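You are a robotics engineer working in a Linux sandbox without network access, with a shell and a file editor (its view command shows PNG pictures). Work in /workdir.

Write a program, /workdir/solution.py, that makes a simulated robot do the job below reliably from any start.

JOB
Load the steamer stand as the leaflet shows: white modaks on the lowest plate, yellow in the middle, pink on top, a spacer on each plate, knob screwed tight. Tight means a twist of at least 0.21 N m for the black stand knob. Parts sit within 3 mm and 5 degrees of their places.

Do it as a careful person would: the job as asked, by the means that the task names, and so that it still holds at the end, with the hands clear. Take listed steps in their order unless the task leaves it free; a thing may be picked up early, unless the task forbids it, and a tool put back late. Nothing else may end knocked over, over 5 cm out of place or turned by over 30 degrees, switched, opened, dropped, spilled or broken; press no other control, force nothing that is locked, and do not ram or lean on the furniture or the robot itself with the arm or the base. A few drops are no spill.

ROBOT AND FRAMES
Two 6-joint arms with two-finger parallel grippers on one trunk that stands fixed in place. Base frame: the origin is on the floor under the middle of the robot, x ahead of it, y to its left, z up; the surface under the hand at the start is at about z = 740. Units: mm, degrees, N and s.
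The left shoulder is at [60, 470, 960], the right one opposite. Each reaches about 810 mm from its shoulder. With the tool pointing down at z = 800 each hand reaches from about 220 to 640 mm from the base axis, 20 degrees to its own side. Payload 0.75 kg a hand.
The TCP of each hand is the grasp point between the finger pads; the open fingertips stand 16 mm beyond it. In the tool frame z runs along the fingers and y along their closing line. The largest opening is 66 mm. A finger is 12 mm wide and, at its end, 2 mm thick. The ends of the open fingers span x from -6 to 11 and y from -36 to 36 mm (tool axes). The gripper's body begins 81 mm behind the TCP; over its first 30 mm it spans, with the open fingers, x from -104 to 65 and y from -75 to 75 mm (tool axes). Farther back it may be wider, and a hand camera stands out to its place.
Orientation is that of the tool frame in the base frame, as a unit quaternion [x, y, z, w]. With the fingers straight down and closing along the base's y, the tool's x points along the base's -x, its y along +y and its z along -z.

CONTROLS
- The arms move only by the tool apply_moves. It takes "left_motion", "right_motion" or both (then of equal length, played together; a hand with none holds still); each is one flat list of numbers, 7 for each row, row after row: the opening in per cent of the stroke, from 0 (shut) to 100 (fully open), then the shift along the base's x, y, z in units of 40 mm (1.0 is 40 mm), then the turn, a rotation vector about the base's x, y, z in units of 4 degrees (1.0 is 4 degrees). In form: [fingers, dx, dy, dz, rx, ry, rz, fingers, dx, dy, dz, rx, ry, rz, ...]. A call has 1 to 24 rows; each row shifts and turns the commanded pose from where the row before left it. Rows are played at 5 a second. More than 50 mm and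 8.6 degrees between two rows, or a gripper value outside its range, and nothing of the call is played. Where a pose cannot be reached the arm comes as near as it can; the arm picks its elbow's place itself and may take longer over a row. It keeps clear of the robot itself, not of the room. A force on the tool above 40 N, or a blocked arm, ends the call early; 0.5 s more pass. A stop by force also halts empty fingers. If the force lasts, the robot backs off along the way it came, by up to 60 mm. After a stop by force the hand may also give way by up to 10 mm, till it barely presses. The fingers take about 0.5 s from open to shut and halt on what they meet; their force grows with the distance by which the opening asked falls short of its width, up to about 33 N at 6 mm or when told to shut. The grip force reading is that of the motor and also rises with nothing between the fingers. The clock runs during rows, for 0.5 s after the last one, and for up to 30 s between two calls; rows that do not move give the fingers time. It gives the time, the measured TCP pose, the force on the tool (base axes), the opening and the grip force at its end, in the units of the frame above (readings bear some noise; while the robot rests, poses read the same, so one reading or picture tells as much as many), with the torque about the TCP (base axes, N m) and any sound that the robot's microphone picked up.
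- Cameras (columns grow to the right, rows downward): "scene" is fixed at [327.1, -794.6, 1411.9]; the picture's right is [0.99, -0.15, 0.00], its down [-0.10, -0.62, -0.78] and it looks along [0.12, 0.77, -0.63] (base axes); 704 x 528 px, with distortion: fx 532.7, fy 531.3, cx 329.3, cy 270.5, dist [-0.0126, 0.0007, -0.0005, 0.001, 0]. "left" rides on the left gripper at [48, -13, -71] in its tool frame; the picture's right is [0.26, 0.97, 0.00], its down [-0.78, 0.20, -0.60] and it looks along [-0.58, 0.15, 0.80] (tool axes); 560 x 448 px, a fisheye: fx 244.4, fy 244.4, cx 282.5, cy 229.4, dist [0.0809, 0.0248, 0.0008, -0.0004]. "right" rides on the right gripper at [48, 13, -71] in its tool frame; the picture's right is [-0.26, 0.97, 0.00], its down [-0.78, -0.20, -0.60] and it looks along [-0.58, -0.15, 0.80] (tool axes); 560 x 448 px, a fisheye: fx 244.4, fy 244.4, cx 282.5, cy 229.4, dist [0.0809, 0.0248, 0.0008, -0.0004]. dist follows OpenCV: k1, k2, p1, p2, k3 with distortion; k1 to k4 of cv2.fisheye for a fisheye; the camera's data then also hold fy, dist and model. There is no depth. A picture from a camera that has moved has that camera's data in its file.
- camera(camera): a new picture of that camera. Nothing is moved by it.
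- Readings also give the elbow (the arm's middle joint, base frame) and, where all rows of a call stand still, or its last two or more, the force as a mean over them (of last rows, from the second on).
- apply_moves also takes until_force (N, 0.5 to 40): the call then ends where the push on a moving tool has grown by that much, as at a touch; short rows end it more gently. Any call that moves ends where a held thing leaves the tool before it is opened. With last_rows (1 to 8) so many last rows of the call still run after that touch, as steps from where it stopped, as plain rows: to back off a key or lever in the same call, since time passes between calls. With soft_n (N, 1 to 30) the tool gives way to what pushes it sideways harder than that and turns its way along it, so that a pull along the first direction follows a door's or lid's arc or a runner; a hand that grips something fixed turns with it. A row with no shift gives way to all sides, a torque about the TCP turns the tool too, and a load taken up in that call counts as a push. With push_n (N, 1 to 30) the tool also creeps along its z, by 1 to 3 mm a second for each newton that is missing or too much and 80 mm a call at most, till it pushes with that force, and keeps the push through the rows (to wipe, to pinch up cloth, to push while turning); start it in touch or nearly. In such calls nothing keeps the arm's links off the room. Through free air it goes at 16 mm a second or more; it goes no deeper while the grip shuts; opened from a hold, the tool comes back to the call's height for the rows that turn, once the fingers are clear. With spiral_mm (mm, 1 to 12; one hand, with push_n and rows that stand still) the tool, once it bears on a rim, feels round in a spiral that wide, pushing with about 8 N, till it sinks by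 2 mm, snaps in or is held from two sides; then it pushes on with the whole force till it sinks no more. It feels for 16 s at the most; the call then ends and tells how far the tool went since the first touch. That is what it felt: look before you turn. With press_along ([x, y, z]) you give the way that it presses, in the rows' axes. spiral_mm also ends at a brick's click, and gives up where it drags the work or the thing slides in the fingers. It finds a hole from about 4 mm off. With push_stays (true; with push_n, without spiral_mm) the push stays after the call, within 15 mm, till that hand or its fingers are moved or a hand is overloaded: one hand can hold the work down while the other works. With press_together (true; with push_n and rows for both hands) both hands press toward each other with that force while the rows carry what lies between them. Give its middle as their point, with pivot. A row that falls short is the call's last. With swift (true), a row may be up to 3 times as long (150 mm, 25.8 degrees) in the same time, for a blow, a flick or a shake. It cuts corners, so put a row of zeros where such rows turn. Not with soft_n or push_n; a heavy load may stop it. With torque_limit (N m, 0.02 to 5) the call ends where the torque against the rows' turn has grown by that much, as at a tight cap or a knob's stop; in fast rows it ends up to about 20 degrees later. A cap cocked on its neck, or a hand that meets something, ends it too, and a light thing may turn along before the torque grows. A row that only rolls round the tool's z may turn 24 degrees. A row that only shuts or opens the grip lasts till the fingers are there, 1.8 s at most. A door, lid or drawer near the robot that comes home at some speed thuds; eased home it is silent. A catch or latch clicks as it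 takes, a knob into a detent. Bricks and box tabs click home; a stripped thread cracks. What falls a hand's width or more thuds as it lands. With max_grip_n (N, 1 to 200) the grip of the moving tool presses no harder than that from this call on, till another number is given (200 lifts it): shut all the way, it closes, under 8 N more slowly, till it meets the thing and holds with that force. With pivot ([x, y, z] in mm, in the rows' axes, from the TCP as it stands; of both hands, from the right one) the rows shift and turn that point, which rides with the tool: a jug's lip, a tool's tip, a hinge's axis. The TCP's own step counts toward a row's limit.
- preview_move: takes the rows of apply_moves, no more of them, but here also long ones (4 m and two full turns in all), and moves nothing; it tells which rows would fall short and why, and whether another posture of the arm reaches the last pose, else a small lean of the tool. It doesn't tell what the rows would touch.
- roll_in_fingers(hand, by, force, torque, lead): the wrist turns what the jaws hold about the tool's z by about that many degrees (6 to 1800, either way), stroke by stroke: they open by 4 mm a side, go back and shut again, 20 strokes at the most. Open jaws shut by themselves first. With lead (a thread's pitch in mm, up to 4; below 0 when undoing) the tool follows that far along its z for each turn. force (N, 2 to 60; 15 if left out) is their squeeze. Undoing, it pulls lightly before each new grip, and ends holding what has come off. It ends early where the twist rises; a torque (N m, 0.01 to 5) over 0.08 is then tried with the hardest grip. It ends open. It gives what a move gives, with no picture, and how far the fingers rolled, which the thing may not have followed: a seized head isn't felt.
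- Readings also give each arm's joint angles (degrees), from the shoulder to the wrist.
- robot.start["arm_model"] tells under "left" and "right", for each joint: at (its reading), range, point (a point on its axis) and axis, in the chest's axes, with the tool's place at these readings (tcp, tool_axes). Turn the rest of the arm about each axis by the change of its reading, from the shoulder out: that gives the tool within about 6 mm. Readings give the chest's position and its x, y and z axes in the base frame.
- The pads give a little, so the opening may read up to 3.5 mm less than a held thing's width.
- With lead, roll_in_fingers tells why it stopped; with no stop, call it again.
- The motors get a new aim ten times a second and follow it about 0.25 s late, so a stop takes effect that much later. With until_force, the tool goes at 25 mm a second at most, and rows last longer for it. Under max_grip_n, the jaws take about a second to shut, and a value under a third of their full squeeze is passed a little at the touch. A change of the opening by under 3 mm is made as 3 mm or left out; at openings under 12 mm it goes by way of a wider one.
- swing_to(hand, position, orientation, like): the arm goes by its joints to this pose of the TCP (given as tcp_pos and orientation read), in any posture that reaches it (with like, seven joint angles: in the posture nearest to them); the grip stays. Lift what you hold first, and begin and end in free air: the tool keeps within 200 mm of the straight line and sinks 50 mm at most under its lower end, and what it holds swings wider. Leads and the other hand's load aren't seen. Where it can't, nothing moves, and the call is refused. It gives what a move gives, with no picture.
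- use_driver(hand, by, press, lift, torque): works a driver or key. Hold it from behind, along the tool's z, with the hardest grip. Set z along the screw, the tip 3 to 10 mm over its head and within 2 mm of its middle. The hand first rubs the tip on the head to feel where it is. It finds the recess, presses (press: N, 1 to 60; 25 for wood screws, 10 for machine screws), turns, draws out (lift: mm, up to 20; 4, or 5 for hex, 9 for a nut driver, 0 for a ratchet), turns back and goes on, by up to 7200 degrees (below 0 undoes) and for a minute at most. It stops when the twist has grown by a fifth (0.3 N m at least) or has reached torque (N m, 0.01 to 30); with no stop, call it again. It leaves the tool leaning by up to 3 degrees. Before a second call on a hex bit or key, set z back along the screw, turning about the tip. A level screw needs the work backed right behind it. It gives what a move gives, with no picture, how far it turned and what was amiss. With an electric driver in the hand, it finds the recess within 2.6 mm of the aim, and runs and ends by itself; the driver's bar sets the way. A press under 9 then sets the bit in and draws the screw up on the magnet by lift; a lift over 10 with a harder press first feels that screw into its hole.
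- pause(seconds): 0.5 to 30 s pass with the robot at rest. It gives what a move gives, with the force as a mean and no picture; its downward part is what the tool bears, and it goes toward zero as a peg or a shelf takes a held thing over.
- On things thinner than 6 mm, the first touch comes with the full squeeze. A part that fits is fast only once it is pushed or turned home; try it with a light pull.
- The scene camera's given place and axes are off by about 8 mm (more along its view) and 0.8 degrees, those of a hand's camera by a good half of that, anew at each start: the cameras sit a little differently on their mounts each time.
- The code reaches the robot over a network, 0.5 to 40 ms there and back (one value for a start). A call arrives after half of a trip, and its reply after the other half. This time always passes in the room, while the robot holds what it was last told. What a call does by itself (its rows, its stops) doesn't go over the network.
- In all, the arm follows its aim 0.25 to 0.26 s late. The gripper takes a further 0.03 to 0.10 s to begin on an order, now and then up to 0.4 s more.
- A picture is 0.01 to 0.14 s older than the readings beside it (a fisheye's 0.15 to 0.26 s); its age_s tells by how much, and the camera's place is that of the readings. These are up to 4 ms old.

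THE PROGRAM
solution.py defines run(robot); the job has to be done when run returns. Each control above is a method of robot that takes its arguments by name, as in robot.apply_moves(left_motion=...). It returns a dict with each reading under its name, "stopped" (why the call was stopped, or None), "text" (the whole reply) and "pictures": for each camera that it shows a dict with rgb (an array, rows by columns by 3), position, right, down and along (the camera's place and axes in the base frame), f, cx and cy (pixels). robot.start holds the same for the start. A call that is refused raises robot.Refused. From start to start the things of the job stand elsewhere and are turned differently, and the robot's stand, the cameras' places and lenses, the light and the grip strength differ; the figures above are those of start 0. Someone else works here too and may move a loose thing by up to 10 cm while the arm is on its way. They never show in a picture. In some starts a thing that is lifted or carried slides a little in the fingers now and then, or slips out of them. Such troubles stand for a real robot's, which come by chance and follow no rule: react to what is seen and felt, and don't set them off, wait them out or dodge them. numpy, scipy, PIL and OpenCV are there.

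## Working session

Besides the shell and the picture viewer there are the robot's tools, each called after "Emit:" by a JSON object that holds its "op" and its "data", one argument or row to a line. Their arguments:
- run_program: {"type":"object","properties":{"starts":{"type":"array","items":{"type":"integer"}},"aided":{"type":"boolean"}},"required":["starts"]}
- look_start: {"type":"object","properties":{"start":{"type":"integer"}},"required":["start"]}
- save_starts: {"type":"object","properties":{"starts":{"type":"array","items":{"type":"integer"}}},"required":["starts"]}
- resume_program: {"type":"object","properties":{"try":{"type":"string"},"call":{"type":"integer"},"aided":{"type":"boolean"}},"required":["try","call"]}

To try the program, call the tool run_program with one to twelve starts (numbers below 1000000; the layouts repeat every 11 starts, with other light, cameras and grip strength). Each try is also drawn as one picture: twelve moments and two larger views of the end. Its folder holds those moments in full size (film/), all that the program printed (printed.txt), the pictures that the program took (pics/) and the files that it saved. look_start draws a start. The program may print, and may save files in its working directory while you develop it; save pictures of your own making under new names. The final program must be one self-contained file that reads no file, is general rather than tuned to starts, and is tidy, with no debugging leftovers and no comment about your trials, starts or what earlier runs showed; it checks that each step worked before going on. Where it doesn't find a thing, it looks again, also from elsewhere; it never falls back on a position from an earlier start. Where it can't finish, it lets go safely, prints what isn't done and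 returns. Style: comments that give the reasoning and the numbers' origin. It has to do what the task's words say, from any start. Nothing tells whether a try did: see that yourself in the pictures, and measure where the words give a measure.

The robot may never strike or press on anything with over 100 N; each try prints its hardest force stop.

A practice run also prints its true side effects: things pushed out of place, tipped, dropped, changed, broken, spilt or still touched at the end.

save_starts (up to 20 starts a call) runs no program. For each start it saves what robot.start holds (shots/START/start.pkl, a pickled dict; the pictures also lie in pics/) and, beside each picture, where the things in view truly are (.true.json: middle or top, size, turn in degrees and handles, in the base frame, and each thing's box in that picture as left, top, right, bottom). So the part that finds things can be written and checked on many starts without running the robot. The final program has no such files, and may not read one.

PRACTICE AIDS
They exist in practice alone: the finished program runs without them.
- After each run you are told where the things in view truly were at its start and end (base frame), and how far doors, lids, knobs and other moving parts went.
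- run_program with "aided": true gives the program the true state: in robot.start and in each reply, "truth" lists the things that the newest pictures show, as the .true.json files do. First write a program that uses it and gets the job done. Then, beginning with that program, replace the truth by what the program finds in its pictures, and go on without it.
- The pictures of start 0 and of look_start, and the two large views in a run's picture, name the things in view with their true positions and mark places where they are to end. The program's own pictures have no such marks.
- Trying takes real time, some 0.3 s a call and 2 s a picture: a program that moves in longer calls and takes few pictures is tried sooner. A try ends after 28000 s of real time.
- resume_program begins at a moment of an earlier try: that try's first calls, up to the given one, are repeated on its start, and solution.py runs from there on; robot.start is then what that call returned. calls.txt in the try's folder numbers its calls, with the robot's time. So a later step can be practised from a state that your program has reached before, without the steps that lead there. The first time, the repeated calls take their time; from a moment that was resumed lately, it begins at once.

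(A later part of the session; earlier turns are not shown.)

```bash
cd /workdir; cat src/c_view.py
```

```text
# ------------------------------------------------------------------ pictures

def blur(image, sigma):
    return cv2.GaussianBlur(image, (0, 0), sigma)


def ramp(x, nought, one):
    return np.clip((x - nought) / (one - nought), 0, 1)


def tints(rgb):
    """log(R/G) and log(B/G), which light and shade leave alone."""
    return (np.log((rgb[..., k] + 4) / (rgb[..., 1] + 4)) for k in (0, 2))


def white_balance(rgb):
    """The gains that rid a camera of its colour cast, from a picture of the blue table."""
    red, blue = tints(blur(rgb.astype(np.float32), 1.5))
    table = (blue - red > .1) & (rgb[..., 2] > 60)
    if table.mean() < .02:
        return np.ones(3)
    return np.exp([-.17 - np.median(red[table]), 0, .11 - np.median(blue[table])])


def sample(image, uv):
    return map_coordinates(image, [uv[..., 1], uv[..., 0]], order=1, mode='nearest')


def pixels(image, uv):
    """Like sample, for a grid of places and any number of channels."""
    return cv2.remap(image, uv.astype(np.float32), None, cv2.INTER_LINEAR, borderMode=cv2.BORDER_REPLICATE)


def peak_offset(before, peak, after):
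    """Where between three samples the parabola through them has its top."""
    return np.clip(.5 * (before - after) / np.minimum(before - 2 * peak + after, -1e-9), -.5, .5)


class View:
    """A fisheye picture of a hand camera, with the joint readings at which it was taken."""

    def __init__(self, picture, build, q, opening):
        self.build, self.q, self.opening = build, q, opening
        self.rgb = (picture['rgb'] * build.balance).astype(np.float32)
        self.gray = self.rgb.mean(2)
        self.focal = np.array([picture['f'], picture['fy']])
        self.centre = np.array([picture['cx'], picture['cy']])
        self.dist = np.array(picture['dist'])
        self.place()

    def place(self):
        self.p, self.R = self.build.camera(self.q)[:2]

    def colours(self):
        """For each colour a map from 0 to 1. They go by the tints, which are for the table -.17 and
        .11, leaf -.4 and -1, white and steel 0 and -.12, yellow .25 and -1.4, pink .65 and .2, brass
        .15 and -.8."""
        rgb = blur(self.rgb, .7)
        red, blue = tints(rgb)
        table = ramp(blue - red, 0, .2) * ramp(rgb[..., 2], 30, 50)
        light = rgb.max(2) / float(np.median(np.r_[rgb[..., 2][table > .9], np.full(3000, 140)]))
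        brass = ramp(red, -.2, .03) * ramp(blue, -.2, -.55)
        return {'table': table,
                'leaf': ramp(red, -.1, -.3) * ramp(blue, -.25, -.7),
                'white': (ramp(red, -.3, -.06) * ramp(red, .45, .2) * ramp(red - blue, -.15, .08)
                          * ramp(blue, -.85, -.5) * ramp(light, .4, .6)),
                'yellow': ramp(red, -.25, .15) * ramp(blue, -.4, -1),
                'pink': ramp(red, .1, .5) * ramp(blue, -.7, -.3),
                'brass': brass,
                'black': ramp(light, .85, .5) * ramp(blue, -.55, -.25) * (1 - table * ramp(light, .3, .55))}

    def ground(self, kind):
        """What a loose part stands on: the table, or for a modak the tray's leaf as well."""
        return self.colours['table'] + (kind in MODAKS) * self.colours['leaf']

    def project(self, X):
        X = (X - self.p) @ self.R
        r = np.hypot(X[..., 0], X[..., 1]) + 1e-9
        angle = np.arctan2(r, X[..., 2])
        radius = angle * np.polyval([*self.dist[::-1], 1], np.minimum(angle, 1.6) ** 2)
        return X[..., :2] * (radius / r)[..., None] * self.focal + self.centre

    def edge(self, points, along, out):
        """Pixels of points on an edge, and the edge's normals in the picture on the side of out."""
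        uv = self.project(points)
        normal = unit((self.project(points + .1 * along) - uv)[:, ::-1] * [1, -1])
        return uv, normal * np.sign(((self.project(points + .1 * out) - uv) * normal).sum(1))[:, None]

    def shows(self, points):
        """Whether points lie in the lens's circle and are not behind a finger."""
        uv, (p, R), eye = self.project(points), self.build.tool(self.q), self.build.lens()[0]
        rays = (points - p) @ R - eye
        steps = np.minimum(np.arange(16, 125, 2.), norm(rays)[..., None] - 2)
        x, y, z = np.moveaxis(eye + unit(rays)[..., None, :] * steps[..., None], -1, 0)
        y, back = np.abs(y) - self.opening / 2, 16 - z
        wedge = (back > -1) & (y < 4 + .42 * back) & (x > -3.5 - .35 * back) & (x < 10 + .17 * back)
        knuckle = (y < 28) & (np.hypot(x - 11.5, back - 70) < 17.5)
        hidden = ((wedge | knuckle) & (y > .1 * back - .7) | (back > 95) & (x < 22)).any(-1)
        return (~hidden & np.all((uv > 4) & (uv < np.array(self.gray.shape[::-1]) - 5), -1)
                & (norm((uv - self.centre) / self.focal) < 1.12))

    def warp(self, image, points):
        return cv2.remap(image, self.project(points).astype(np.float32), None, cv2.INTER_LINEAR)

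    def plan(self, image, xs, ys, z):
        """The image as seen from straight above, if all in it lay at height z."""
        return self.warp(image, np.stack([*np.meshgrid(xs, ys), np.full((len(ys), len(xs)), z)], -1))


def find_edges(cue, uv, outward, reach):
    """Looks along each normal for the steepest fall of the cue, or in a colour picture for the
    steepest change; gives the places and the falls."""
    s = np.arange(-reach - 1.5, reach + 1.6, .5)
    profile = pixels(cue, uv[:, None] + outward[:, None] * s[:, None])
    fall = profile[:, :-4] - profile[:, 4:]
    fall = norm(fall) if fall.ndim == 3 else fall
    i, k = np.arange(len(uv)), 1 + (fall[:, 1:-1] * (1 - .3 * (s[3:-3] / reach) ** 2)).argmax(1)
    offset = s[k + 2] + .5 * peak_offset(fall[i, k - 1], fall[i, k], fall[i, k + 1])
    is_peak = (fall[i, k] >= fall[i, k - 1]) & (fall[i, k] >= fall[i, k + 1])
    return uv + outward * offset[:, None], fall[i, k] * is_peak


def peaks(score, least, width):
    """Row and column of each local top of a map, the highest first."""
    found = np.argwhere((score > least) & (score == cv2.dilate(score, np.ones((width, width)))))
    return found[np.argsort(-score[tuple(found.T)])]


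class Fit:
    """A thing's pose as one view shows it, kept in the camera's frame. good tells which of the
    matches agree with it."""

    def __init__(self, view, p, R, covariance, good):
        self.view, self.good, self.doubt = view, good, 1.
        self.local_p, self.local_R = (p - view.p) @ view.R, view.R.T @ R
        axes = np.kron(np.eye(2), view.R)
        self.covariance = axes.T @ covariance @ axes

    def pose(self):
        self.view.place()
        return self.view.p + self.view.R @ self.local_p, self.view.R @ self.local_R

    def in_tool(self):
        lens_p, lens_R = self.view.build.lens()
        return lens_p + lens_R @ self.local_p, lens_R @ self.local_R

    def scatter(self):
        """The pose's covariance in the room's axes."""
        axes = np.kron(np.eye(2), self.view.R)
        return axes @ self.covariance @ axes.T


def spread(*deviations, axes=np.eye(3)):
    """The covariance of a pose: mm along and degrees about the given axes."""
    axes = np.kron(np.eye(2), axes)
    return axes @ np.diag(np.square(deviations, dtype=float)) @ axes.T


def align(view, p, R, prior, match, reaches, swell=1e-3, shift=0.):
    """Shifts and turns a model till it lies on the picture.

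    match(p, R, reach) gives model points, for each a direction in the picture, the pixel where
    it was found and that pixel's uncertainty. prior is the covariance of the given pose. Blur
    may swell or shrink a whole outline by about swell pixels; that is fitted too, lest it pass
    for a change of distance. The search begins at the given pose plus shift.
    """
    p0, R0, prior, grown = p, R, np.linalg.inv(block_diag(prior, swell ** 2)), 0.
    p = p + shift
    for reach in reaches:
        points, direction, found, sigma = match(p, R, reach)
        if len(points) < 8:
            return None
        for _ in range(3):
            arms = points @ R.T
            uv = view.project(p + arms)
            slope = np.column_stack([((view.project(p + arms + .01 * e) - uv) * direction).sum(1) / .01
                                     for e in np.eye(3)])
            J = np.column_stack([slope, np.cross(arms, slope) * DEG, np.ones(len(uv))]) / sigma[:, None]
            gap = ((found - uv) * direction).sum(1) - grown
            weight = 1 / (1 + (gap / np.maximum(1.5 * sigma, reach / 3)) ** 2)
            information = J.T @ (J * weight[:, None]) + prior
            step = np.linalg.solve(information, J.T @ (weight * gap / sigma)
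                                   + prior @ np.r_[p0 - p, rotvec(R0 @ R.T), -grown])
            p, R, grown = p + step[:3], turn(step[3:6]) @ R, grown + step[6]
    return Fit(view, p, R, np.linalg.inv(information)[:6, :6], np.abs(gap) < 2 * sigma)


# ------------------------------------------------------------------- fingers
# Three edges of the finger on the +y side, with the jaws shut, as triangulated from pictures at
# several openings: first point, last point and a direction that leads into the finger.

FINGER_EDGES = np.array([[[8.6, 3.9, 13], [13.5, 13.6, -10], [-1, 0, 0]],
                         [[-2.9, .7, 13], [-11, 3, -10], [.3, 1, 0]],
                         [[0, .45, 16], [6, .45, 16], [0, 1, -.5]]])


def fit_fingers(views):
    """The tool's pose in its own camera. In the mean of several pictures the dark fingers stand
    out against a room that averages to grey."""
    view, gray = views[-1], blur(np.mean([view.gray for view in views], 0), .5)
    share = np.linspace(0, 1, 14)[:, None, None]
    first, last, inward = FINGER_EDGES.transpose(1, 0, 2)
    points, along, inward = (np.vstack([part, part * [1, -1, 1]]) for part in (
        (first + share * (last - first) + [0, view.opening / 2, 0]).reshape(-1, 3),
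        np.tile(unit(last - first), (len(share), 1)), np.tile(inward, (len(share), 1))))

    def match(p, R, reach):
        uv, outward = view.edge(points @ R.T + p, along @ R.T, -inward @ R.T)
        found, fall = find_edges(-gray, uv, outward, reach)
        ok = fall > 12
        return points[ok], outward[ok], found[ok], np.full(ok.sum(), .4)

    view.place()
    p, R = view.build.tool(view.q)
    outward = view.edge(points @ R.T + p, along @ R.T, -inward @ R.T)[1]
    shifts = np.array(list(itertools.product(np.arange(-14, 14.1, 1.75), repeat=3)))
    uv = view.project(points @ R.T + p + shifts[:, None])
    contrast = np.minimum(sample(gray, uv + 3 * outward) - sample(gray, uv - 3 * outward), 50).mean(1)
    fit = align(view, p + shifts[contrast.argmax()], R, spread(8, 8, 8, .5, .5, .5), match, (5, 3, 2, 1.5))
    return fit if fit and fit.good.sum() > .6 * len(points) else None


# --------------------------------------------------------------------- parts
# Every part is round about its own z, with its origin in the middle of its underside. Outlines
# are (radius, height) pairs, measured in close pictures; steps are the columns that cover it.

class Kind:
    def __init__(self, name, colour, outline, steps, floor=TABLE, rough=.15):
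        self.name, self.colour, self.steps, self.floor, self.rough = name, colour, steps, floor, rough
        self.radius, self.height = np.max(outline, 0)
        self.middle = UP * self.height / 2
        self.cloud = np.vstack([ring(r, z, 48) for r, z in outline])
        self.underside = np.vstack([ring(r, 0, int(r / 2) + 1) for r in np.arange(self.radius, 0, -12)])


ROD_RADIUS, ROD_TOP, BOSS_TOP, TRAY_FLOOR = 4., TABLE + 200, TABLE + 30, TABLE + 5
MODAK_OUTLINE = [(12.5, 0), (15, 2), (17, 5), (18.4, 9), (18.8, 14), (18.2, 19), (16.5, 23.5), (1.2, 40)]
MODAKS = [Kind(colour + ' modak', colour, MODAK_OUTLINE, [(20, 23), (13, 32), (6, 40)], TRAY_FLOOR, .4)
          for colour in ('white', 'yellow', 'pink')]
PLATE = Kind('plate', 'leaf', [(81, 0), (81, 7), (10.5, 20)], [(81, 8), (11, 20)])
SPACER = Kind('spacer', 'brass', [(11, 0), (11, 32)], [(11, 32)])
KNOB = Kind('knob', 'black', [(16, 0), (16.4, 2), (16.4, 21), (16, 23.9), (14, 26)], [(17, 26)])
STAND = Kind('stand', 'white', [(69.5, 7.5)], [(70, 15), (18, 30), (ROD_RADIUS, 200)])
KINDS = [PLATE, STAND, SPACER, KNOB, *MODAKS]

# That outline is a modak's mean one. Eleven ridges stand out of it, here at every 2 mm of height.
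RIDGE_HEIGHTS = np.arange(3, 39, 2.)
RIDGE_RADII = np.array([18.2, 19.4, 19.9, 20.1, 20.2, 20.2, 20.1, 19.8, 19.2, 18.3, 17.1, 15.5, 13.6, 11.3, 8.9,
                        6.6, 4.9, 3.4])
RIDGES = np.array([ring(r, z, 11) for r, z in zip(RIDGE_RADII, RIDGE_HEIGHTS)])

# A plate's x runs through one of its four leaf-lined cups; between them lie rows of steam holes.
PLATE_FACE, CUP_RADIUS, CUP_RIM = 4., 21.9, 3.2
CUPS = ring(50., PLATE_FACE, 4)
HOLES = np.array([r * toward(45 + 90 * k + side) + PLATE_FACE * UP for k in range(4)
                  for r, side in ((28, 0), (40, 0), (52, 0), (72, 0), (64, 6.875), (64, -6.875))])


def silhouette(view, kind, p, R, n=64):
    """Points round a part's outline (its own frame), their pixels and outward normals. In a flat
    view the top of a spacer or knob is a glaring sliver; the near rim of its side then shows best."""
    cloud, eye = kind.cloud, (view.p - p) @ R
    near_rim = kind in (SPACER, KNOB) and eye[2] - kind.height < .25 * norm(eye[:2])
    if near_rim:
        cloud = cloud[norm(cloud[:, :2]) > kind.radius - 1]
    rays = cloud - eye
    ahead = unit(rays.mean(0))
    flat = rays @ np.linalg.svd(ahead[None])[2][1:].T / (rays @ ahead)[:, None]
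    loop = cv2.convexHull(flat.astype(np.float32), returnPoints=False)[:, 0]
    loop = np.r_[loop, loop[0]]
    length = np.r_[0, np.cumsum(norm(np.diff(flat[loop], axis=0)))]
    if near_rim:
        back = unit(at_height(eye, 0))
        cloud = cloud - 2 * np.outer(np.minimum(cloud @ back, 0) * (cloud[:, 2] > kind.middle[2]), back)
    points, onward = (np.column_stack([np.interp((np.arange(n) + shift) / n * length[-1], length, c)
                                       for c in cloud[loop].T]) for shift in (.5, .7))
    return points, *view.edge(points @ R.T + p, (onward - points) @ R.T, (points - kind.middle) @ R.T)


def trial_shifts(prior, reach, pitch):
    """A grid in the plane in which a thing's place is least known."""
    t = np.linspace(-reach, reach, 2 * int(reach / pitch) + 1)
    return np.array(list(itertools.product(t, t))) @ np.linalg.eigh(prior[:3, :3])[1][:, 1:].T


def rate(fit, kind):
    """Notes on a fit: seen, how much of the outline is in view; free, how much of that has bare
    ground outside; fill, how much inside has the right colour. The shade under the robot's base
    leaves no colours to judge by."""
    view, (p, R) = fit.view, fit.pose()
    points, uv, outward = silhouette(view, kind, p, R)
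    outer = points @ R.T + p
    inner = np.vstack([kind.middle + (points - kind.middle) * k for k in (.4, .8)]) @ R.T + p
    step = 2.5 + 2 * view.focal[0] / norm(p - view.p)

    def mean(image, uv, points):
        return np.average(sample(image, uv), weights=view.shows(points) * (points[:, 0] > TRUNK_FRONT) + 1e-6)

    fit.seen = view.shows(outer).mean()
    fit.free = mean(view.ground(kind), uv + outward * step, outer)
    fit.fill = mean(view.colours[kind.colour], view.project(inner), inner)


def fit_solid(view, kind, p, R, prior, reach):
    """Fits a part's outline, which may be reach mm off. It is first tried as a whole all round,
    so that no stray edge catches it. share is how much of it fits."""
    cue, scale = view.colours[kind.colour], view.focal[0] / norm(p + R @ kind.middle - view.p)
    sigma = .45 + kind.rough * scale
    points, _, outward = silhouette(view, kind, p, R)
    shown = view.shows(points @ R.T + p)
    if shown.sum() < 8:
        return None
    shifts = trial_shifts(prior, reach, 1.2 / max(scale, 1))
    uv, step = view.project(points[shown] @ R.T + p + shifts[:, None]), outward[shown] * (1 + sigma)
    inside, outside = (pixels(view.rgb, uv + way * step) for way in (-1, 1))
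    own, beyond = (pixels(cue, uv + 1.5 * way * step) for way in (-1, 1))
    contrast = np.minimum(norm(np.log((inside + 10) / (outside + 10))) / .5, 1)
    score = (own * contrast + (own - beyond) / 2).mean(1) - .05 * (norm(shifts) / reach) ** 2

    def match(p, R, reach):
        points, uv, outward = silhouette(view, kind, p, R)
        found, fall = find_edges(view.rgb, uv, outward, reach)
        ok = view.shows(points @ R.T + p) & (fall > 12) & (sample(cue, found - 2.5 * outward) > .4)
        return points[ok], outward[ok], found[ok], np.full(ok.sum(), sigma)

    fit = align(view, p, R, prior, match, np.array([2.5, 2, 1.5, 1]) + sigma, .3 + sigma / 2, shifts[score.argmax()])
    if fit:
        rate(fit, kind)
        fit.share = fit.good.sum() / max(fit.seen * len(points), 1)
    return fit


def fit_modak(view, kind, p, R, prior, reach, squeeze):
    """Fits a modak's ridges in a close view, to about 0.2 mm. They are first tried at all turns
    and places within reach mm. squeeze is the matrix by which the fingers deform it."""
    scale, shade = view.focal[0] / norm(p + kind.middle - view.p), np.log(blur(view.rgb, .6) + 10)
    points, along = RIDGES.reshape(-1, 3), unit(np.gradient(RIDGES, axis=0)).reshape(-1, 3)

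    def ridges(p, R):
        # A ridge shows where the ray to the camera misses the body, whose pleats are a fifth deep.
        A = squeeze @ R
        rays = unit(np.linalg.solve(A, view.p - p) - points)[:, None] * np.arange(1.5, 36, 1.5)[:, None]
        x, y, z = np.moveaxis(points[:, None] + rays, -1, 0)
        body = np.interp(z, RIDGE_HEIGHTS, RIDGE_RADII, 0, 0) * (1 - .2 * np.abs(np.sin(5.5 * np.arctan2(y, x))))
        ok = (np.hypot(x, y) > body).all(1) & view.shows(points @ A.T + p)
        return points[ok] @ A.T @ R, *view.edge(points[ok] @ A.T + p, along[ok] @ A.T, UP + np.cross(UP, points[ok]))

    shifts, trials = trial_shifts(prior, reach, .6), []
    for turned in (R @ rz(360 / 11 * k / 12) for k in range(12)):
        shown, _, normal = ridges(p, turned)
        if len(shown) < 25:
            return None
        uv, step = view.project(shown @ turned.T + p + shifts[:, None]), normal * max(1, scale / 2)
        contrast = np.sqrt(np.minimum(norm(pixels(shade, uv + step) - pixels(shade, uv - step)), .5))
        own = np.maximum(*(pixels(view.colours[kind.colour], uv + 1.5 * way * step) for way in (-1, 1)))
        score = (contrast * (.5 + own / 2)).mean(1)
        trials.append((score.max(), turned, shifts[score.argmax()]))
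    _, turned, shift = max(trials, key=lambda trial: trial[0])

    def match(p, R, reach):
        shown, uv, normal = ridges(p, R)
        found, fall = find_edges(shade, uv, normal, reach)
        ok = fall > .04
        return shown[ok], normal[ok], found[ok], np.hypot(.25 + .08 * scale, .04 / fall[ok])

    fit = align(view, p, turned, prior, match, (2.5, 2, 1.5, 1.5), shift=shift)
    if fit:
        rate(fit, kind)
        fit.share = fit.good.sum() / max(len(ridges(*fit.pose())[0]), 1)
    return fit


def spots(view, kind, around, radius, pitch=2.5):
    """Places where a patch of the part's colour and size stands free."""
    size, z = kind.radius + kind.height / 5, kind.floor + kind.height / 2
    t = np.arange(-int(size / pitch) - 5, int(size / pitch) + 6) * pitch
    r = np.hypot(t, t[:, None])
    disc, rim = r < .9 * kind.radius, (r > size + 2) & (r < size + 12)
    xs, ys = (np.arange(c - radius - t[-1], c + radius + t[-1], pitch) for c in around[:2])
    score = cv2.filter2D(view.plan(view.colours[kind.colour], xs, ys, z), -1,
                         (disc / disc.sum() - rim / rim.sum()).astype(np.float32))
    places = [np.array([xs[i], ys[j], kind.floor]) for j, i in peaks(score, .4, len(t) // 2)]
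    return [p for p in places if norm(p[:2] - around[:2]) < radius and view.shows(p + kind.middle)]


def plate_candidates(view, around, radius, heights, pitch=4.):
    """Places where four green spots stand round a bare middle: the fourth harmonic of the green
    on a ring finds them at any turn, and its phase is that turn."""
    X, Y = np.meshgrid(*[np.arange(-92, 93, pitch)] * 2)
    r, a = np.hypot(X, Y), np.arctan2(Y, X)
    cups = norm(np.stack([X, Y], -1)[:, :, None] - CUPS[:, :2]).min(-1) < CUP_RADIUS
    band, bare = (r > 30) & (r < 70), (r < 24) | (r > 78) & (r < 92)
    wave = band * np.exp(4j * a) / np.sum(cups * band * np.cos(4 * a))
    xs, ys = (np.arange(c - radius - 92, c + radius + 93, pitch) for c in around[:2])
    found, best = [], []
    for z in heights:
        plan = view.plan(view.colours['leaf'], xs, ys, z + PLATE_FACE + CUP_RIM)
        real, imaginary, stray = (cv2.filter2D(plan, -1, kernel.astype(np.float32))
                                  for kernel in (wave.real, wave.imag, bare / bare.sum()))
        score = np.hypot(real, imaginary) - 2 * stray
        found += [(score[j, i], np.array([xs[i], ys[j], z]), rz(bearing([real[j, i], imaginary[j, i]]) / 4))
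                  for j, i in peaks(score, .4, 21)]
    for _, p, R in sorted(found, key=lambda item: -item[0]):
        if norm(p[:2] - around[:2]) < radius and all(
                norm(unit(p - view.p) - unit(other - view.p)) * norm(p - view.p) > 40 for other, _ in best):
            best.append((p, R))
    return best


def find_holes(view, p, R, reach):
    """Each hole is sought in a patch of the plate's own plane, where it is a dark 3 mm spot from
    any side, up to reach pixels or half as many mm off. Gives the holes found, their pixels and
    the uncertainty of these."""
    t = np.arange(-7, 7.1, .5)
    patch = np.stack([*np.meshgrid(t, t), np.zeros((len(t), len(t)))], -1)
    holes = HOLES[view.shows(HOLES @ R.T + p)]
    if not len(holes):
        return []
    uv = view.project((holes[:, None, None] + patch) @ R.T + p)
    gray = cv2.remap(view.gray, uv.reshape(-1, len(t), 2).astype(np.float32), None,
                     cv2.INTER_CUBIC).reshape(uv.shape[:3])
    fine, wide = (np.exp(-.5 * ((t[:, None] - t) / sigma) ** 2) for sigma in (1., 2.2))
    fine, wide = (G @ gray @ G.T / np.outer(G.sum(1), G.sum(1)) for G in (fine, wide))
    darks, mid, found = (wide - fine) / (wide + 10), len(t) // 2, []
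    for hole, dark, shade, at in zip(holes, darks, gray, uv):
        near = (norm(at - at[mid, mid]) < reach + .5) & (norm(patch) < 4) | (norm(patch) < reach / 2)
        j, i = np.unravel_index(np.where(near, dark, -1).argmax(), dark.shape)
        around = shade[np.abs(norm(patch - patch[j, i]) - 3.2) < .3]
        if (dark[j, i] >= max(.012, dark[j - 1:j + 2, i - 1:i + 2].max())
                and around.min() > min(.6 * around.max(), 1.25 * shade[j, i]) > 20):
            shift = .5 * np.array([peak_offset(*dark[j, i - 1:i + 2]), peak_offset(*dark[j - 1:j + 2, i]), 0])
            size = norm(at[mid, mid + 1] - at[mid, mid]) + norm(at[mid + 1, mid] - at[mid, mid])
            found.append((hole, view.project(R @ (hole + patch[j, i] + shift) + p),
                          np.hypot(.12 + .004 / dark[j, i], .1 * size)))
    return found


def fit_plate(view, p, R, prior, reach=10., by_cups=True):
    """The cups' outlines, which may be reach pixels off, bring the model close; the holes, found
    to 0.2 px, make it exact. holes counts those that fit. In a flat view the steel rings mirror
    the leaves and mislead; from a good guess the holes alone then do better."""
    green, radial = view.colours['leaf'], np.tile(ring(1, 0, 36), (4, 1))
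    rims, holes = np.repeat(CUPS, 36, 0) + CUP_RIM * UP + CUP_RADIUS * radial, []

    def match(p, R, reach):
        uv, outward = view.edge(rims @ R.T + p, np.cross(UP, radial) @ R.T, radial @ R.T)
        found, fall = find_edges(green, uv, outward, reach)
        ok = (view.shows(rims @ R.T + p) & (fall > .15) & (sample(green, found - 2 * outward) > .5)
              & (sample(view.gray, found + 2.5 * outward) > 40) & (by_cups or reach < 4))
        holes[:] = find_holes(view, p, R, reach) if reach < 4 or not by_cups else []
        blurred = .4 + .4 * view.focal[0] / norm(rims[ok] @ R.T + p - view.p)
        points = [rims[ok]] + [[hole, hole] for hole, _, _ in holes]
        direction = [outward[ok]] + [np.eye(2)] * len(holes)
        found = [found[ok]] + [[spot, spot] for _, spot, _ in holes]
        sigma = [blurred * (1 if len(holes) < 5 else 5)] + [[s, s] for _, _, s in holes]
        return np.vstack(points), np.vstack(direction), np.vstack(found), np.concatenate(sigma)

    fit = align(view, p, R, prior, match, (reach, max(reach * .6, 4), max(reach * .3, 4), 3.5, 2.5, 2, 1.5))
    if fit:
        fit.holes = fit.good[len(fit.good) - 2 * len(holes):].reshape(-1, 2).all(1).sum()
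    return fit


def seek_plate(view, p, R, reach=30):
    """The pose within reach mm and degrees at which a plate's holes lie on the darkest spots.
    This finds a plate again whose cups are covered."""
    t = np.arange(-reach - 75, reach + 75.1, .5)
    gray = view.plan(view.gray, p[0] + t, p[1] + t, p[2] + PLATE_FACE)
    fine, wide = blur(gray, 2), blur(gray, 4.4)
    dark, n, trials = np.clip((wide - fine) / (wide + 10), 0, .03), 4 * reach + 1, []
    for swing in range(-reach, reach + 1):
        score = sum(dark[j:j + n, i:i + n] for i, j in np.rint(2 * (HOLES @ R.T @ rz(-swing) + 75)[:, :2]).astype(int))
        trials.append((score.max(), swing, *np.unravel_index(score.argmax(), score.shape)))
    _, swing, j, i = max(trials)
    return p + [i / 2 - reach, j / 2 - reach, 0], rz(swing) @ R


def detect(view, kind, radius=400.):
    """Fits of all parts of a kind that stand free within radius of the place under the camera."""
    if kind is PLATE:
        fits = [fit_plate(view, p, R, spread(20, 20, 2, 1, 1, 10))
                for p, R in plate_candidates(view, view.p, radius, [TABLE])]
        return [fit for fit in fits if fit and fit.holes >= 8]
    fits = [fit_solid(view, kind, p, np.eye(3), spread(10, 10, 1, .1, .1, .1), 14)
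            for p in spots(view, kind, view.p, radius)]
    # The least seen, share, free and fill. The tray's rim may border on half of a modak.
    least = (.7, .5, .5, .95) if kind in MODAKS else (.6, .27, .7, .9 if kind is STAND else .65)
    return [fit for fit in fits if fit and np.all(np.array([fit.seen, fit.share, fit.free, fit.fill]) > least)]


def sight_post(view, p, radius, low, high, reach=10., pitch=.2):
    """Shifts p sideways, by up to reach mm, to where the axis of an upright cylinder shows; or
    None. The rod's chrome takes any colour, so it is told by two long edges its width apart."""
    across = np.cross(UP, unit(at_height(p - view.p, 0)))
    s, width = np.arange(-reach - radius, reach + radius, pitch), round(2 * radius / pitch)
    axis = at_height(p, 0) + np.arange(low, high, .7)[:, None] * UP
    rows = axis[view.shows(axis + (radius + 2) * across) & view.shows(axis - (radius + 2) * across)]
    if len(rows) < 8:
        return None
    strip = cv2.GaussianBlur(view.warp(view.rgb, rows[:, None] + s[:, None] * across), (0, 0), 1.2, sigmaY=3)
    edges = np.sqrt(norm(np.gradient(strip, axis=1))).mean(0) ** 2
    score = np.sqrt(edges[:-width] * edges[width:])
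    k = 1 + score[1:-1].argmax()
    if score[k] < 1.3 * score[np.abs(np.arange(len(score)) - k) > 1.5 / pitch].max(initial=0):
        return None
    return p + across * (s[k] + radius + pitch * peak_offset(*score[k - 1:k + 2]))
```

```bash
cd /workdir; cat src/d_survey.py src/e_plan.py src/f_room.py; sed -n 284,299p src/g_job.py; cat dev/ed.py build.sh
```

```text
# --------------------------------------------------------------- calibration

class Mark:
    """A plate at rest on the table: x, y, z and its turn about the vertical."""

    def __init__(self, fit):
        p, R = fit.pose()
        self.x = np.array([p[0], p[1], TABLE, bearing(R[:, 0])])
        self.guess = self.x.copy()


class Survey:
    """Finds both arms' errors and the places of the plates together, by least squares over all
    sightings so far: a plate at rest has to come out at one place from every view."""

    VIEW_SCATTER = np.diag([.3, .3, .3, .08, .08, .08]) ** 2   # play that no reading shows

    def __init__(self, builds):
        self.builds, self.views, self.marks = builds, {}, []
        self.fingers = {}

    def add(self, fit, within=80.):
        p = fit.pose()[0]
        mark = min(self.marks, key=lambda mark: norm(mark.x[:2] - p[:2]), default=None)
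        if mark is None or norm(mark.x[:2] - p[:2]) >= within:
            mark = Mark(fit)
            self.marks.append(mark)
        self.views.setdefault(fit.view, []).append((mark, fit))

    def split_moved(self, view):
        """A plate that does not fit its mark at all has been moved, and gets a new one."""
        for mark, fit in [sighting for sighting in self.views[view] if sighting[1].chi > 40]:
            self.views[view].remove((mark, fit))
            fit.doubt = 1.
            self.add(fit, 0)
            self.solve(3)

    def equations(self, view, sightings, slot, size):
        """The gaps between sightings and marks, their slopes and covariance, for one view."""
        eye, axes, slope = view.build.camera(view.q)
        both, gaps, J, G, blocks = np.kron(np.eye(2), axes), [], [], [], []
        for mark, fit in sightings:
            arm, seen_R = axes @ fit.local_p, axes @ fit.local_R
            yaw = mark.x[3] + 90 * np.round((bearing(seen_R[:, 0]) - mark.x[3]) / 90)
            carry = np.block([[np.eye(3), -skew(arm) * DEG], [np.zeros((3, 3)), np.eye(3)]])
            row = np.zeros((6, size))
            row[:, slot[view.build]] = carry @ slope
            row[:, slot[mark]] = -np.eye(6)[:, [0, 1, 2, 5]]
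            gaps.append(np.r_[eye + arm - mark.x[:3], rotvec(seen_R @ rz(-yaw))])
            blocks.append(both @ fit.covariance @ both.T)
            J.append(row)
            G.append(carry)
        return gaps, J, G, blocks

    def solve(self, rounds=2):
        owners, slot, size = self.builds + self.marks, {}, 0
        for owner in owners:
            slot[owner] = slice(size, size + len(owner.x))
            size += len(owner.x)
        mean, weight = np.zeros(size), np.zeros(size)
        for build in self.builds:
            weight[slot[build]] = build.SPREAD ** -2.
        for mark in self.marks:
            mean[slot[mark]], weight[slot[mark]] = mark.guess, np.array([1e3, 1e3, .3, 1e3]) ** -2
        for _ in range(rounds):
            x = np.concatenate([owner.x for owner in owners])
            H, g = np.diag(weight), weight * (mean - x)
            for build, fit in self.fingers.items():
                p, R = fit.in_tool()
                J = np.zeros((6, size))
                J[:, slot[build]][:, 11:17] = np.block([[np.eye(3), -skew(p - build.lens()[0]) * DEG],
                                                        [np.zeros((3, 3)), np.eye(3)]])
                WJ = J / np.array([[.3], [.3], [.4], [.5], [.5], [.25]]) ** 2
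                H += J.T @ WJ
                g -= WJ.T @ np.r_[p, rotvec(R)]
            for view, sightings in self.views.items():
                gaps, J, G, blocks = self.equations(view, sightings, slot, size)
                C = block_diag(*[block * fit.doubt for block, (_, fit) in zip(blocks, sightings)])
                C += np.vstack(G) @ self.VIEW_SCATTER @ np.vstack(G).T
                WJ = np.linalg.solve(C, np.vstack(J))
                H += np.vstack(J).T @ WJ
                g -= WJ.T @ np.concatenate(gaps)
                view.equations = gaps, J, G, blocks
            step = np.linalg.solve(H, g)
            for owner in owners:
                owner.x += step[slot[owner]]
            # A sighting that stays far off its mark counts for less in the next round.
            for view, sightings in self.views.items():
                for (_, fit), gap, row, carry, block in zip(sightings, *view.equations):
                    left = gap + row @ step
                    fit.chi = left @ np.linalg.solve(block + carry @ self.VIEW_SCATTER @ carry.T, left) / len(left)
                    fit.doubt = max(1., fit.chi / 3) ** 2


# ------------------------------------------------------------------ planning
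# Obstacles are upright columns (x, y, radius, top); the hand is a cloud of points.

def box_points(x, y, z, pitch=12.):
    """Points on the faces of a box, given by its three spans."""
    axes = [np.linspace(low, high, int(np.ceil((high - low) / pitch)) + 1) for low, high in (x, y, z)]
    grid = np.stack(np.meshgrid(*axes), -1).reshape(-1, 3)
    return grid[np.any((grid == grid.min(0)) | (grid == grid.max(0)), 1)]


def finger_points():
    """The finger on the +y side with the jaws shut: a wedge that widens and thickens from its tip."""
    points = []
    for back in (0, 5, 10, 16, 23, 31, 40, 50, 60, 70, 82, 94):
        across = np.linspace(max(-2.5 - .35 * back, -30), 9 + .22 * back, 2 + back // 14)
        points += [(x, y, 16 - back) for x in across
                   for y in np.linspace(.1 * back, min(2.5 + .42 * back, 27), 2 + back // 40)]
    return np.array(points)


def hand_points(side):
    """Rail, motor, wrist, the housing on the -x side and the fisheye on its stalk (tool frame)."""
    right = np.vstack([box_points((-21, 21), (-76, 76), (-105, -80)),
                       *(ring(31, z, 16) for z in range(-93, -147, -13)),
                       box_points((-33, 33), (-33, 33), (-230, -146), 22),
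                       box_points((-106, -32), (-22, 22), (-146, -101), 15),
                       box_points((43, 66), (0, 26), (-100, -77)),
                       box_points((20, 40), (7, 19), (-106, -88)),
                       box_points((20, 34), (-12, 7), (-106, -93))])
    return right if side == 'right' else right * [1, -1, 1]


FINGER, HANDS = finger_points(), {side: hand_points(side) for side in SHOULDER}


def hand_shape(side, opening, carried=()):
    finger = FINGER + [0, opening / 2, 0]
    return np.vstack([HANDS[side], finger, finger * [1, -1, 1], np.reshape(carried, (-1, 3))])


def gap(points, columns):
    """The least distance from the points to the columns and the robot's base, up to 40 mm."""
    least = np.maximum(points[:, 0] - TRUNK_FRONT, points[:, 2] - TRUNK_TOP).min()
    columns = np.reshape(columns, (-1, 4))
    low, high, reach = points.min(0), points.max(0), columns[:, 2:3] + 40
    near = columns[np.all((columns[:, :2] + reach > low[:2]) & (columns[:, :2] - reach < high[:2]), 1)
                   & (columns[:, 3] + 40 > low[2])]
    if len(near):
        x, y, z = points[points[:, 2] < near[:, 3].max() + 40].T[:, :, None]
        out, over = np.hypot(x - near[:, 0], y - near[:, 1]) - near[:, 2], z - near[:, 3]
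        least = np.where((out > 0) & (over > 0), np.hypot(out, over), np.maximum(out, over)).min(initial=least)
    return min(least, 40.)


def strain(q):
    """How bad a posture is: nought for an easy one, one at the edge of what works. Near full
    stretch friction reads as a large force, a straight wrist cannot be steered, and folded up
    the arm meets its own base."""
    if q is None:
        return np.inf
    excess = [(60 - q[2]) / 24, (q[2] - 130) / 18, (q[1] - 60) / 9.5, (28 - q[4]) / 22, (q[4] - 108) / 14,
              (abs(q[3]) - 145) / 23, (abs(q[5]) - 145) / 23]
    return max(0, *excess) ** 2


def hardship(arm, p, R, rise, shape, columns):
    """How bad it is to come straight down by rise to a pose: one is the edge of what works, be
    it by strain or by coming within 4 mm of something."""
    cost = max(strain(arm.build.joints(p + z * UP, R)) for z in np.linspace(0, rise, 2 + int(rise / 70)))
    return cost if cost > 1 else cost + (max(0, 16 - gap(shape @ R.T + p, columns)) / 12) ** 2


def route(arm, goal, columns, shape, margin=22.):
    """Joint waypoints to the goal that keep hand and forearm clear: the shortest way through
    places above the start and the goal and through postures with the arm drawn in."""
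    def room(q):
        p, R, points, axes = arm.build.chain(q)
        forearm = np.linspace(points[2], points[3], 12)[:, None] + np.outer([-30, 0, 30], axes[1]) - 40 * UP
        cloud = np.vstack([shape @ R.T + p, *forearm])
        return min(gap(cloud, columns), cloud[:, 2].min() - TABLE)

    def lifted(q):
        """Postures above q and to its sides, drawn in toward the shoulder where the arm is too short."""
        p, R = arm.build.tool(q)
        inward = unit(at_height(SHOULDER[arm.side] - p, 0))
        for z, aside in itertools.product((830, 900, 985, 1030), (0, -45, 45)):
            for back in (0, 25, 50, 90) if z > p[2] + 20 else ():
                above = arm.build.joints(at_height(p, z) + back * inward + aside * np.cross(UP, inward), R)
                if strain(above) < 1.5 and np.abs(above - q).max() < 150:
                    yield above
                    break

    def clear(a, b):
        # Close to its ends the way may be as tight as they are.
        for q in np.linspace(a, b, int(np.abs((b - a) / [1, 1, 1.5, 4, 3, 5]).max()) + 2)[1:]:
            p = arm.build.tool(q)[0]
            if room(q) < min(margin, *(least - 2 + norm(p - end) / 6 for end, least in ends)):
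                return False
        return True

    ends = [(arm.build.tool(q)[0], room(q)) for q in (arm.q, goal)]
    drawn_in = [np.r_[swing, bend, q[3:]] for q in (arm.q, goal) for bend in ((0, 90), (-25, 105))
                for swing in (arm.q[0], goal[0], 0)]
    nodes = [goal, arm.q, *lifted(arm.q), *lifted(goal), *drawn_in]
    length = norm((np.array(nodes)[:, None] - nodes) * [8, 8, 6, 2, 3, 1]) + 10
    queue, reached = [(0., 0., [1, 1])], set()
    while queue:
        _, so_far, way = heapq.heappop(queue)
        if way[-1] in reached or not clear(nodes[way[-2]], nodes[way[-1]]):
            continue
        if way[-1] == 0:
            return [nodes[k] for k in way[1:]]
        reached.add(way[-1])
        for k, more in enumerate(length[way[-1]]):
            heapq.heappush(queue, (so_far + more + length[k, 0], so_far + more, way + [k]))
    if margin > 12:
        return route(arm, goal, columns, shape, margin - 7)
    raise Trouble(f'the {arm.side} arm finds no free way')


# ------------------------------------------------------- what stands where

class Thing:
    def __init__(self, kind, p, R=np.eye(3)):
        self.kind, self.p, self.R = kind, p, R
        self.checked = True   # seen since it was last let go

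    def columns(self):
        return [[*self.p[:2], radius, self.p[2] + top] for radius, top in self.kind.steps]


def refit(view, kind, p, R, prior, reach, squeeze=np.eye(3)):
    """A part's pose from a close view, given one that may be reach mm off; or None."""
    if kind is PLATE:
        far = np.clip(reach * view.focal[0] / norm(p - view.p), 6, 16)
        fits = [fit_plate(view, p, R, prior, *way) for way in ((5, False), (min(far, 12), False), (far, True))]
        return max((fit for fit in fits if fit and fit.holes >= 5), key=lambda fit: fit.holes, default=None)
    fit = (fit_modak(view, kind, p, R, prior, reach, squeeze) if kind in MODAKS
           else fit_solid(view, kind, p, R, prior, reach))
    return fit if fit and fit.seen > .25 and fit.share > .25 and fit.fill > .6 else None


class Room:
    """The two arms and what is known of the things around them."""

    # x, y, heading and tilt of the hand for views from above its half of the table; the first
    # is also where it waits. The right arm's are the mirror image.
    OVERVIEW = [(320, 400, -15, 0), (520, 400, -8, 15), (510, 150, -35, 15), (340, 110, -52, 5)]
    OVERVIEW_HEIGHT = ROD_TOP + 65
    GRID = np.arange(200., 900, 5), np.arange(-700., 700, 5)

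    def __init__(self, robot):
        self.robot = robot
        self.left, self.right = self.arms = [Arm(robot, side) for side in SHOULDER]
        self.loose, self.loaded = [], []
        self.bare = 0.   # for each place of the grid, whether the bare table has been seen there
        self.whim, self.dice = 0., np.random.default_rng(0)

    def all(self, kind):
        return [thing for thing in self.loose if thing.kind is kind]

    def columns(self, *without):
        """Till the stand is found, anything may be as high as its rod."""
        unknown = [] if self.all(STAND) else [[0, 0, 2000, ROD_TOP]]
        return unknown + [column for thing in self.loose + self.loaded if thing not in without
                          for column in thing.columns()]

    def shape(self, arm):
        carried = arm.held.kind.underside @ arm.hold[1].T + arm.hold[0] if arm.held else ()
        return hand_shape(arm.side, arm.opening, carried)

    def go(self, arm, p, R, margin=22.):
        if arm.adrift:
            arm.anchor()
        arm.sweep(route(arm, arm.joints(p, R), self.columns(), self.shape(arm), margin))

    def go_over(self, arm, x, y, heading, tilt):
        mirror = 1 if arm is self.left else -1
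        self.go(arm, np.array([x, mirror * y, self.OVERVIEW_HEIGHT]), pointing(mirror * heading, tilt))

    def park(self, arm):
        """Hard pushes shift the commanded pose by a little, so it is set anew here."""
        self.go_over(arm, *self.OVERVIEW[0])
        arm.anchor()

    def overview(self, arm, shift=(0, 0, 0, 0)):
        views = []
        for place in self.OVERVIEW:
            self.go_over(arm, *np.add(place, shift))
            views.append(arm.look())
        return views

    def note(self, view):
        """Brings the map up to date: drops what the view shows to be gone, adds what it shows."""
        view.place()
        self.bare = np.maximum(self.bare, view.plan(view.colours['table'], *self.GRID, TABLE))
        for thing in list(self.loose):
            inside = thing.p + thing.kind.middle + ring(.6 * thing.kind.radius, 0, 12)
            inside = inside[view.shows(inside)]
            if (len(inside) > 5 and norm((thing.p - view.p)[:2]) < 400
                    and sample(view.ground(thing.kind), view.project(inside)).mean() > .4):
                self.loose.remove(thing)
        stack = [column for thing in self.loaded for column in thing.columns()]
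        for kind in KINDS:
            for fit in detect(view, kind):
                p, R = fit.pose()
                clash = [thing for thing in self.loose
                         if norm((thing.p - p)[:2]) < .8 * (thing.kind.radius + kind.radius)]
                if (gap(np.linspace(view.p, p + kind.middle, 40), stack) < 0
                        or any(KINDS.index(thing.kind) < min(KINDS.index(kind), 2) for thing in clash)):
                    continue
                thing = next((thing for thing in clash if thing.kind is kind), Thing(kind, p))
                thing.p, thing.R = at_height(p, kind.floor), rz(bearing(R[:, 0]))
                self.loose = [other for other in self.loose if other not in clash] + [thing]

    def search(self, arm, shift=(0, 0, 0, 0)):
        for view in self.overview(arm, shift):
            self.note(view)

    def find(self, arm, kind, wanted=1):
        """The loose parts of a kind; if too few are known, it looks from two sets of places."""
        for shift in (0, 0, 0, 0), (-25, 50, 30, 0):
            if len(self.all(kind)) < wanted:
                self.search(arm, shift)
        if not self.all(kind):
            raise Trouble(f'no {kind.name} is in sight')
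        return self.all(kind)

    # The readings put a hand centimetres off its true place, so both arms are first calibrated
    # on the plates, whose holes give a full pose in every view.

    def calibrate(self, survey, view):
        view.place()
        known = sum(other.build is view.build for other in survey.views) > 2
        for p, R in plate_candidates(view, view.p, 520, TABLE + np.array([0] if known else [-30, 0, 30])):
            fit = fit_plate(view, p, R, spread(30, 30, 30, 6, 6, 10))
            if fit and fit.holes >= 16:
                survey.add(fit)
        if view in survey.views:
            survey.solve(3)
            survey.split_moved(view)

    def vantage(self, arm, place, distance, heading, tilt, roll):
        """A hand pose that has a place in view above the fingers, leaning further if need be."""
        lens_p, lens_R = arm.build.lens()
        for more in range(0, 45, 5):
            R = pointing(bearing(place - SHOULDER[arm.side]) + heading * (1 - more / 50), tilt + more, roll)
            p = place - (distance + 2 * more) * unit(R @ lens_R @ [0, -.3, 1]) - R @ lens_p
            if strain(arm.build.joints(p, R)) < .8 and gap(self.shape(arm) @ R.T + p, self.columns()) > 35:
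                return p, R
        return None

    def survey(self):
        survey, views = Survey([arm.build for arm in self.arms]), []
        for arm in self.arms:
            self.park(arm)
        for arm in self.arms:
            views += self.overview(arm)
            self.park(arm)
            fingers = fit_fingers(views[-4:])
            if fingers:
                survey.fingers[arm.build] = fingers
            for view in views[-4:]:
                self.calibrate(survey, view)
        for view in views:
            self.note(view)
        if not survey.marks:
            raise Trouble('no plate is in sight')
        for arm in self.arms:
            wanted = [(0, 230, 0, 10, 0), (0, 220, 35, 35, 0), (0, 220, -35, 35, 0),
                      (0, 240, 0, 15, 90), (0, 240, 0, 15, -90), (0, 240, 0, 20, 150)]
            for rank, *wish in wanted + [(1, 200, 0, 30, 0), (2, 200, 0, 30, 0)] * (arm is self.left):
                plates = sorted((plate.p for plate in self.all(PLATE)), key=lambda p: norm(p - SHOULDER[arm.side]))
                pose = rank < len(plates) and self.vantage(arm, plates[rank], *wish)
                if pose:
                    self.go(arm, *pose, 35)
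                    views.append(arm.look())
                    self.calibrate(survey, views[-1])
                    self.note(views[-1])
            self.park(arm)
        self.loose, self.bare = [], 0.
        for view in views:
            self.note(view)
        return survey
        for tries in range(8, -1, -1):
            p, R = arm.pose()
            stand.p = at_height(p + R @ rod, TABLE)
            if norm(goal - stand.p) < 3.5 or not tries:
                break
            lead += .7 * (goal - stand.p)
            arm.line(*pose(goal + lead), 8, free=False)
        arm.payload = 0.
        arm.line(*pose(stand.p), 5, free=False)
        arm.fingers(66)
        arm.line(pose(stand.p, 50)[0] + 50 * UP)
        self.park(arm)

    def count(self, kind):
        return sum(thing.kind is kind for thing in self.loaded)

def sub(p, pairs):
    s=open(p).read()
    for a,b in pairs:
        if isinstance(a,tuple): i=s.index(a[0]); a=s[i:s.index(a[1],i) if a[1] else None]
        assert s.count(a)==1,(p,a[:60],s.count(a)); s=s.replace(a,b)
    open(p,'w').write(s)
#!/bin/bash
# usage: build.sh [extra files]  -> solution.py from the library parts plus the extras
cd /workdir; cat src/[a-y]_*.py > dev/lib.py; cat dev/lib.py "$@" > solution.py; python3 -c "import ast;ast.parse(open('solution.py').read())"
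```

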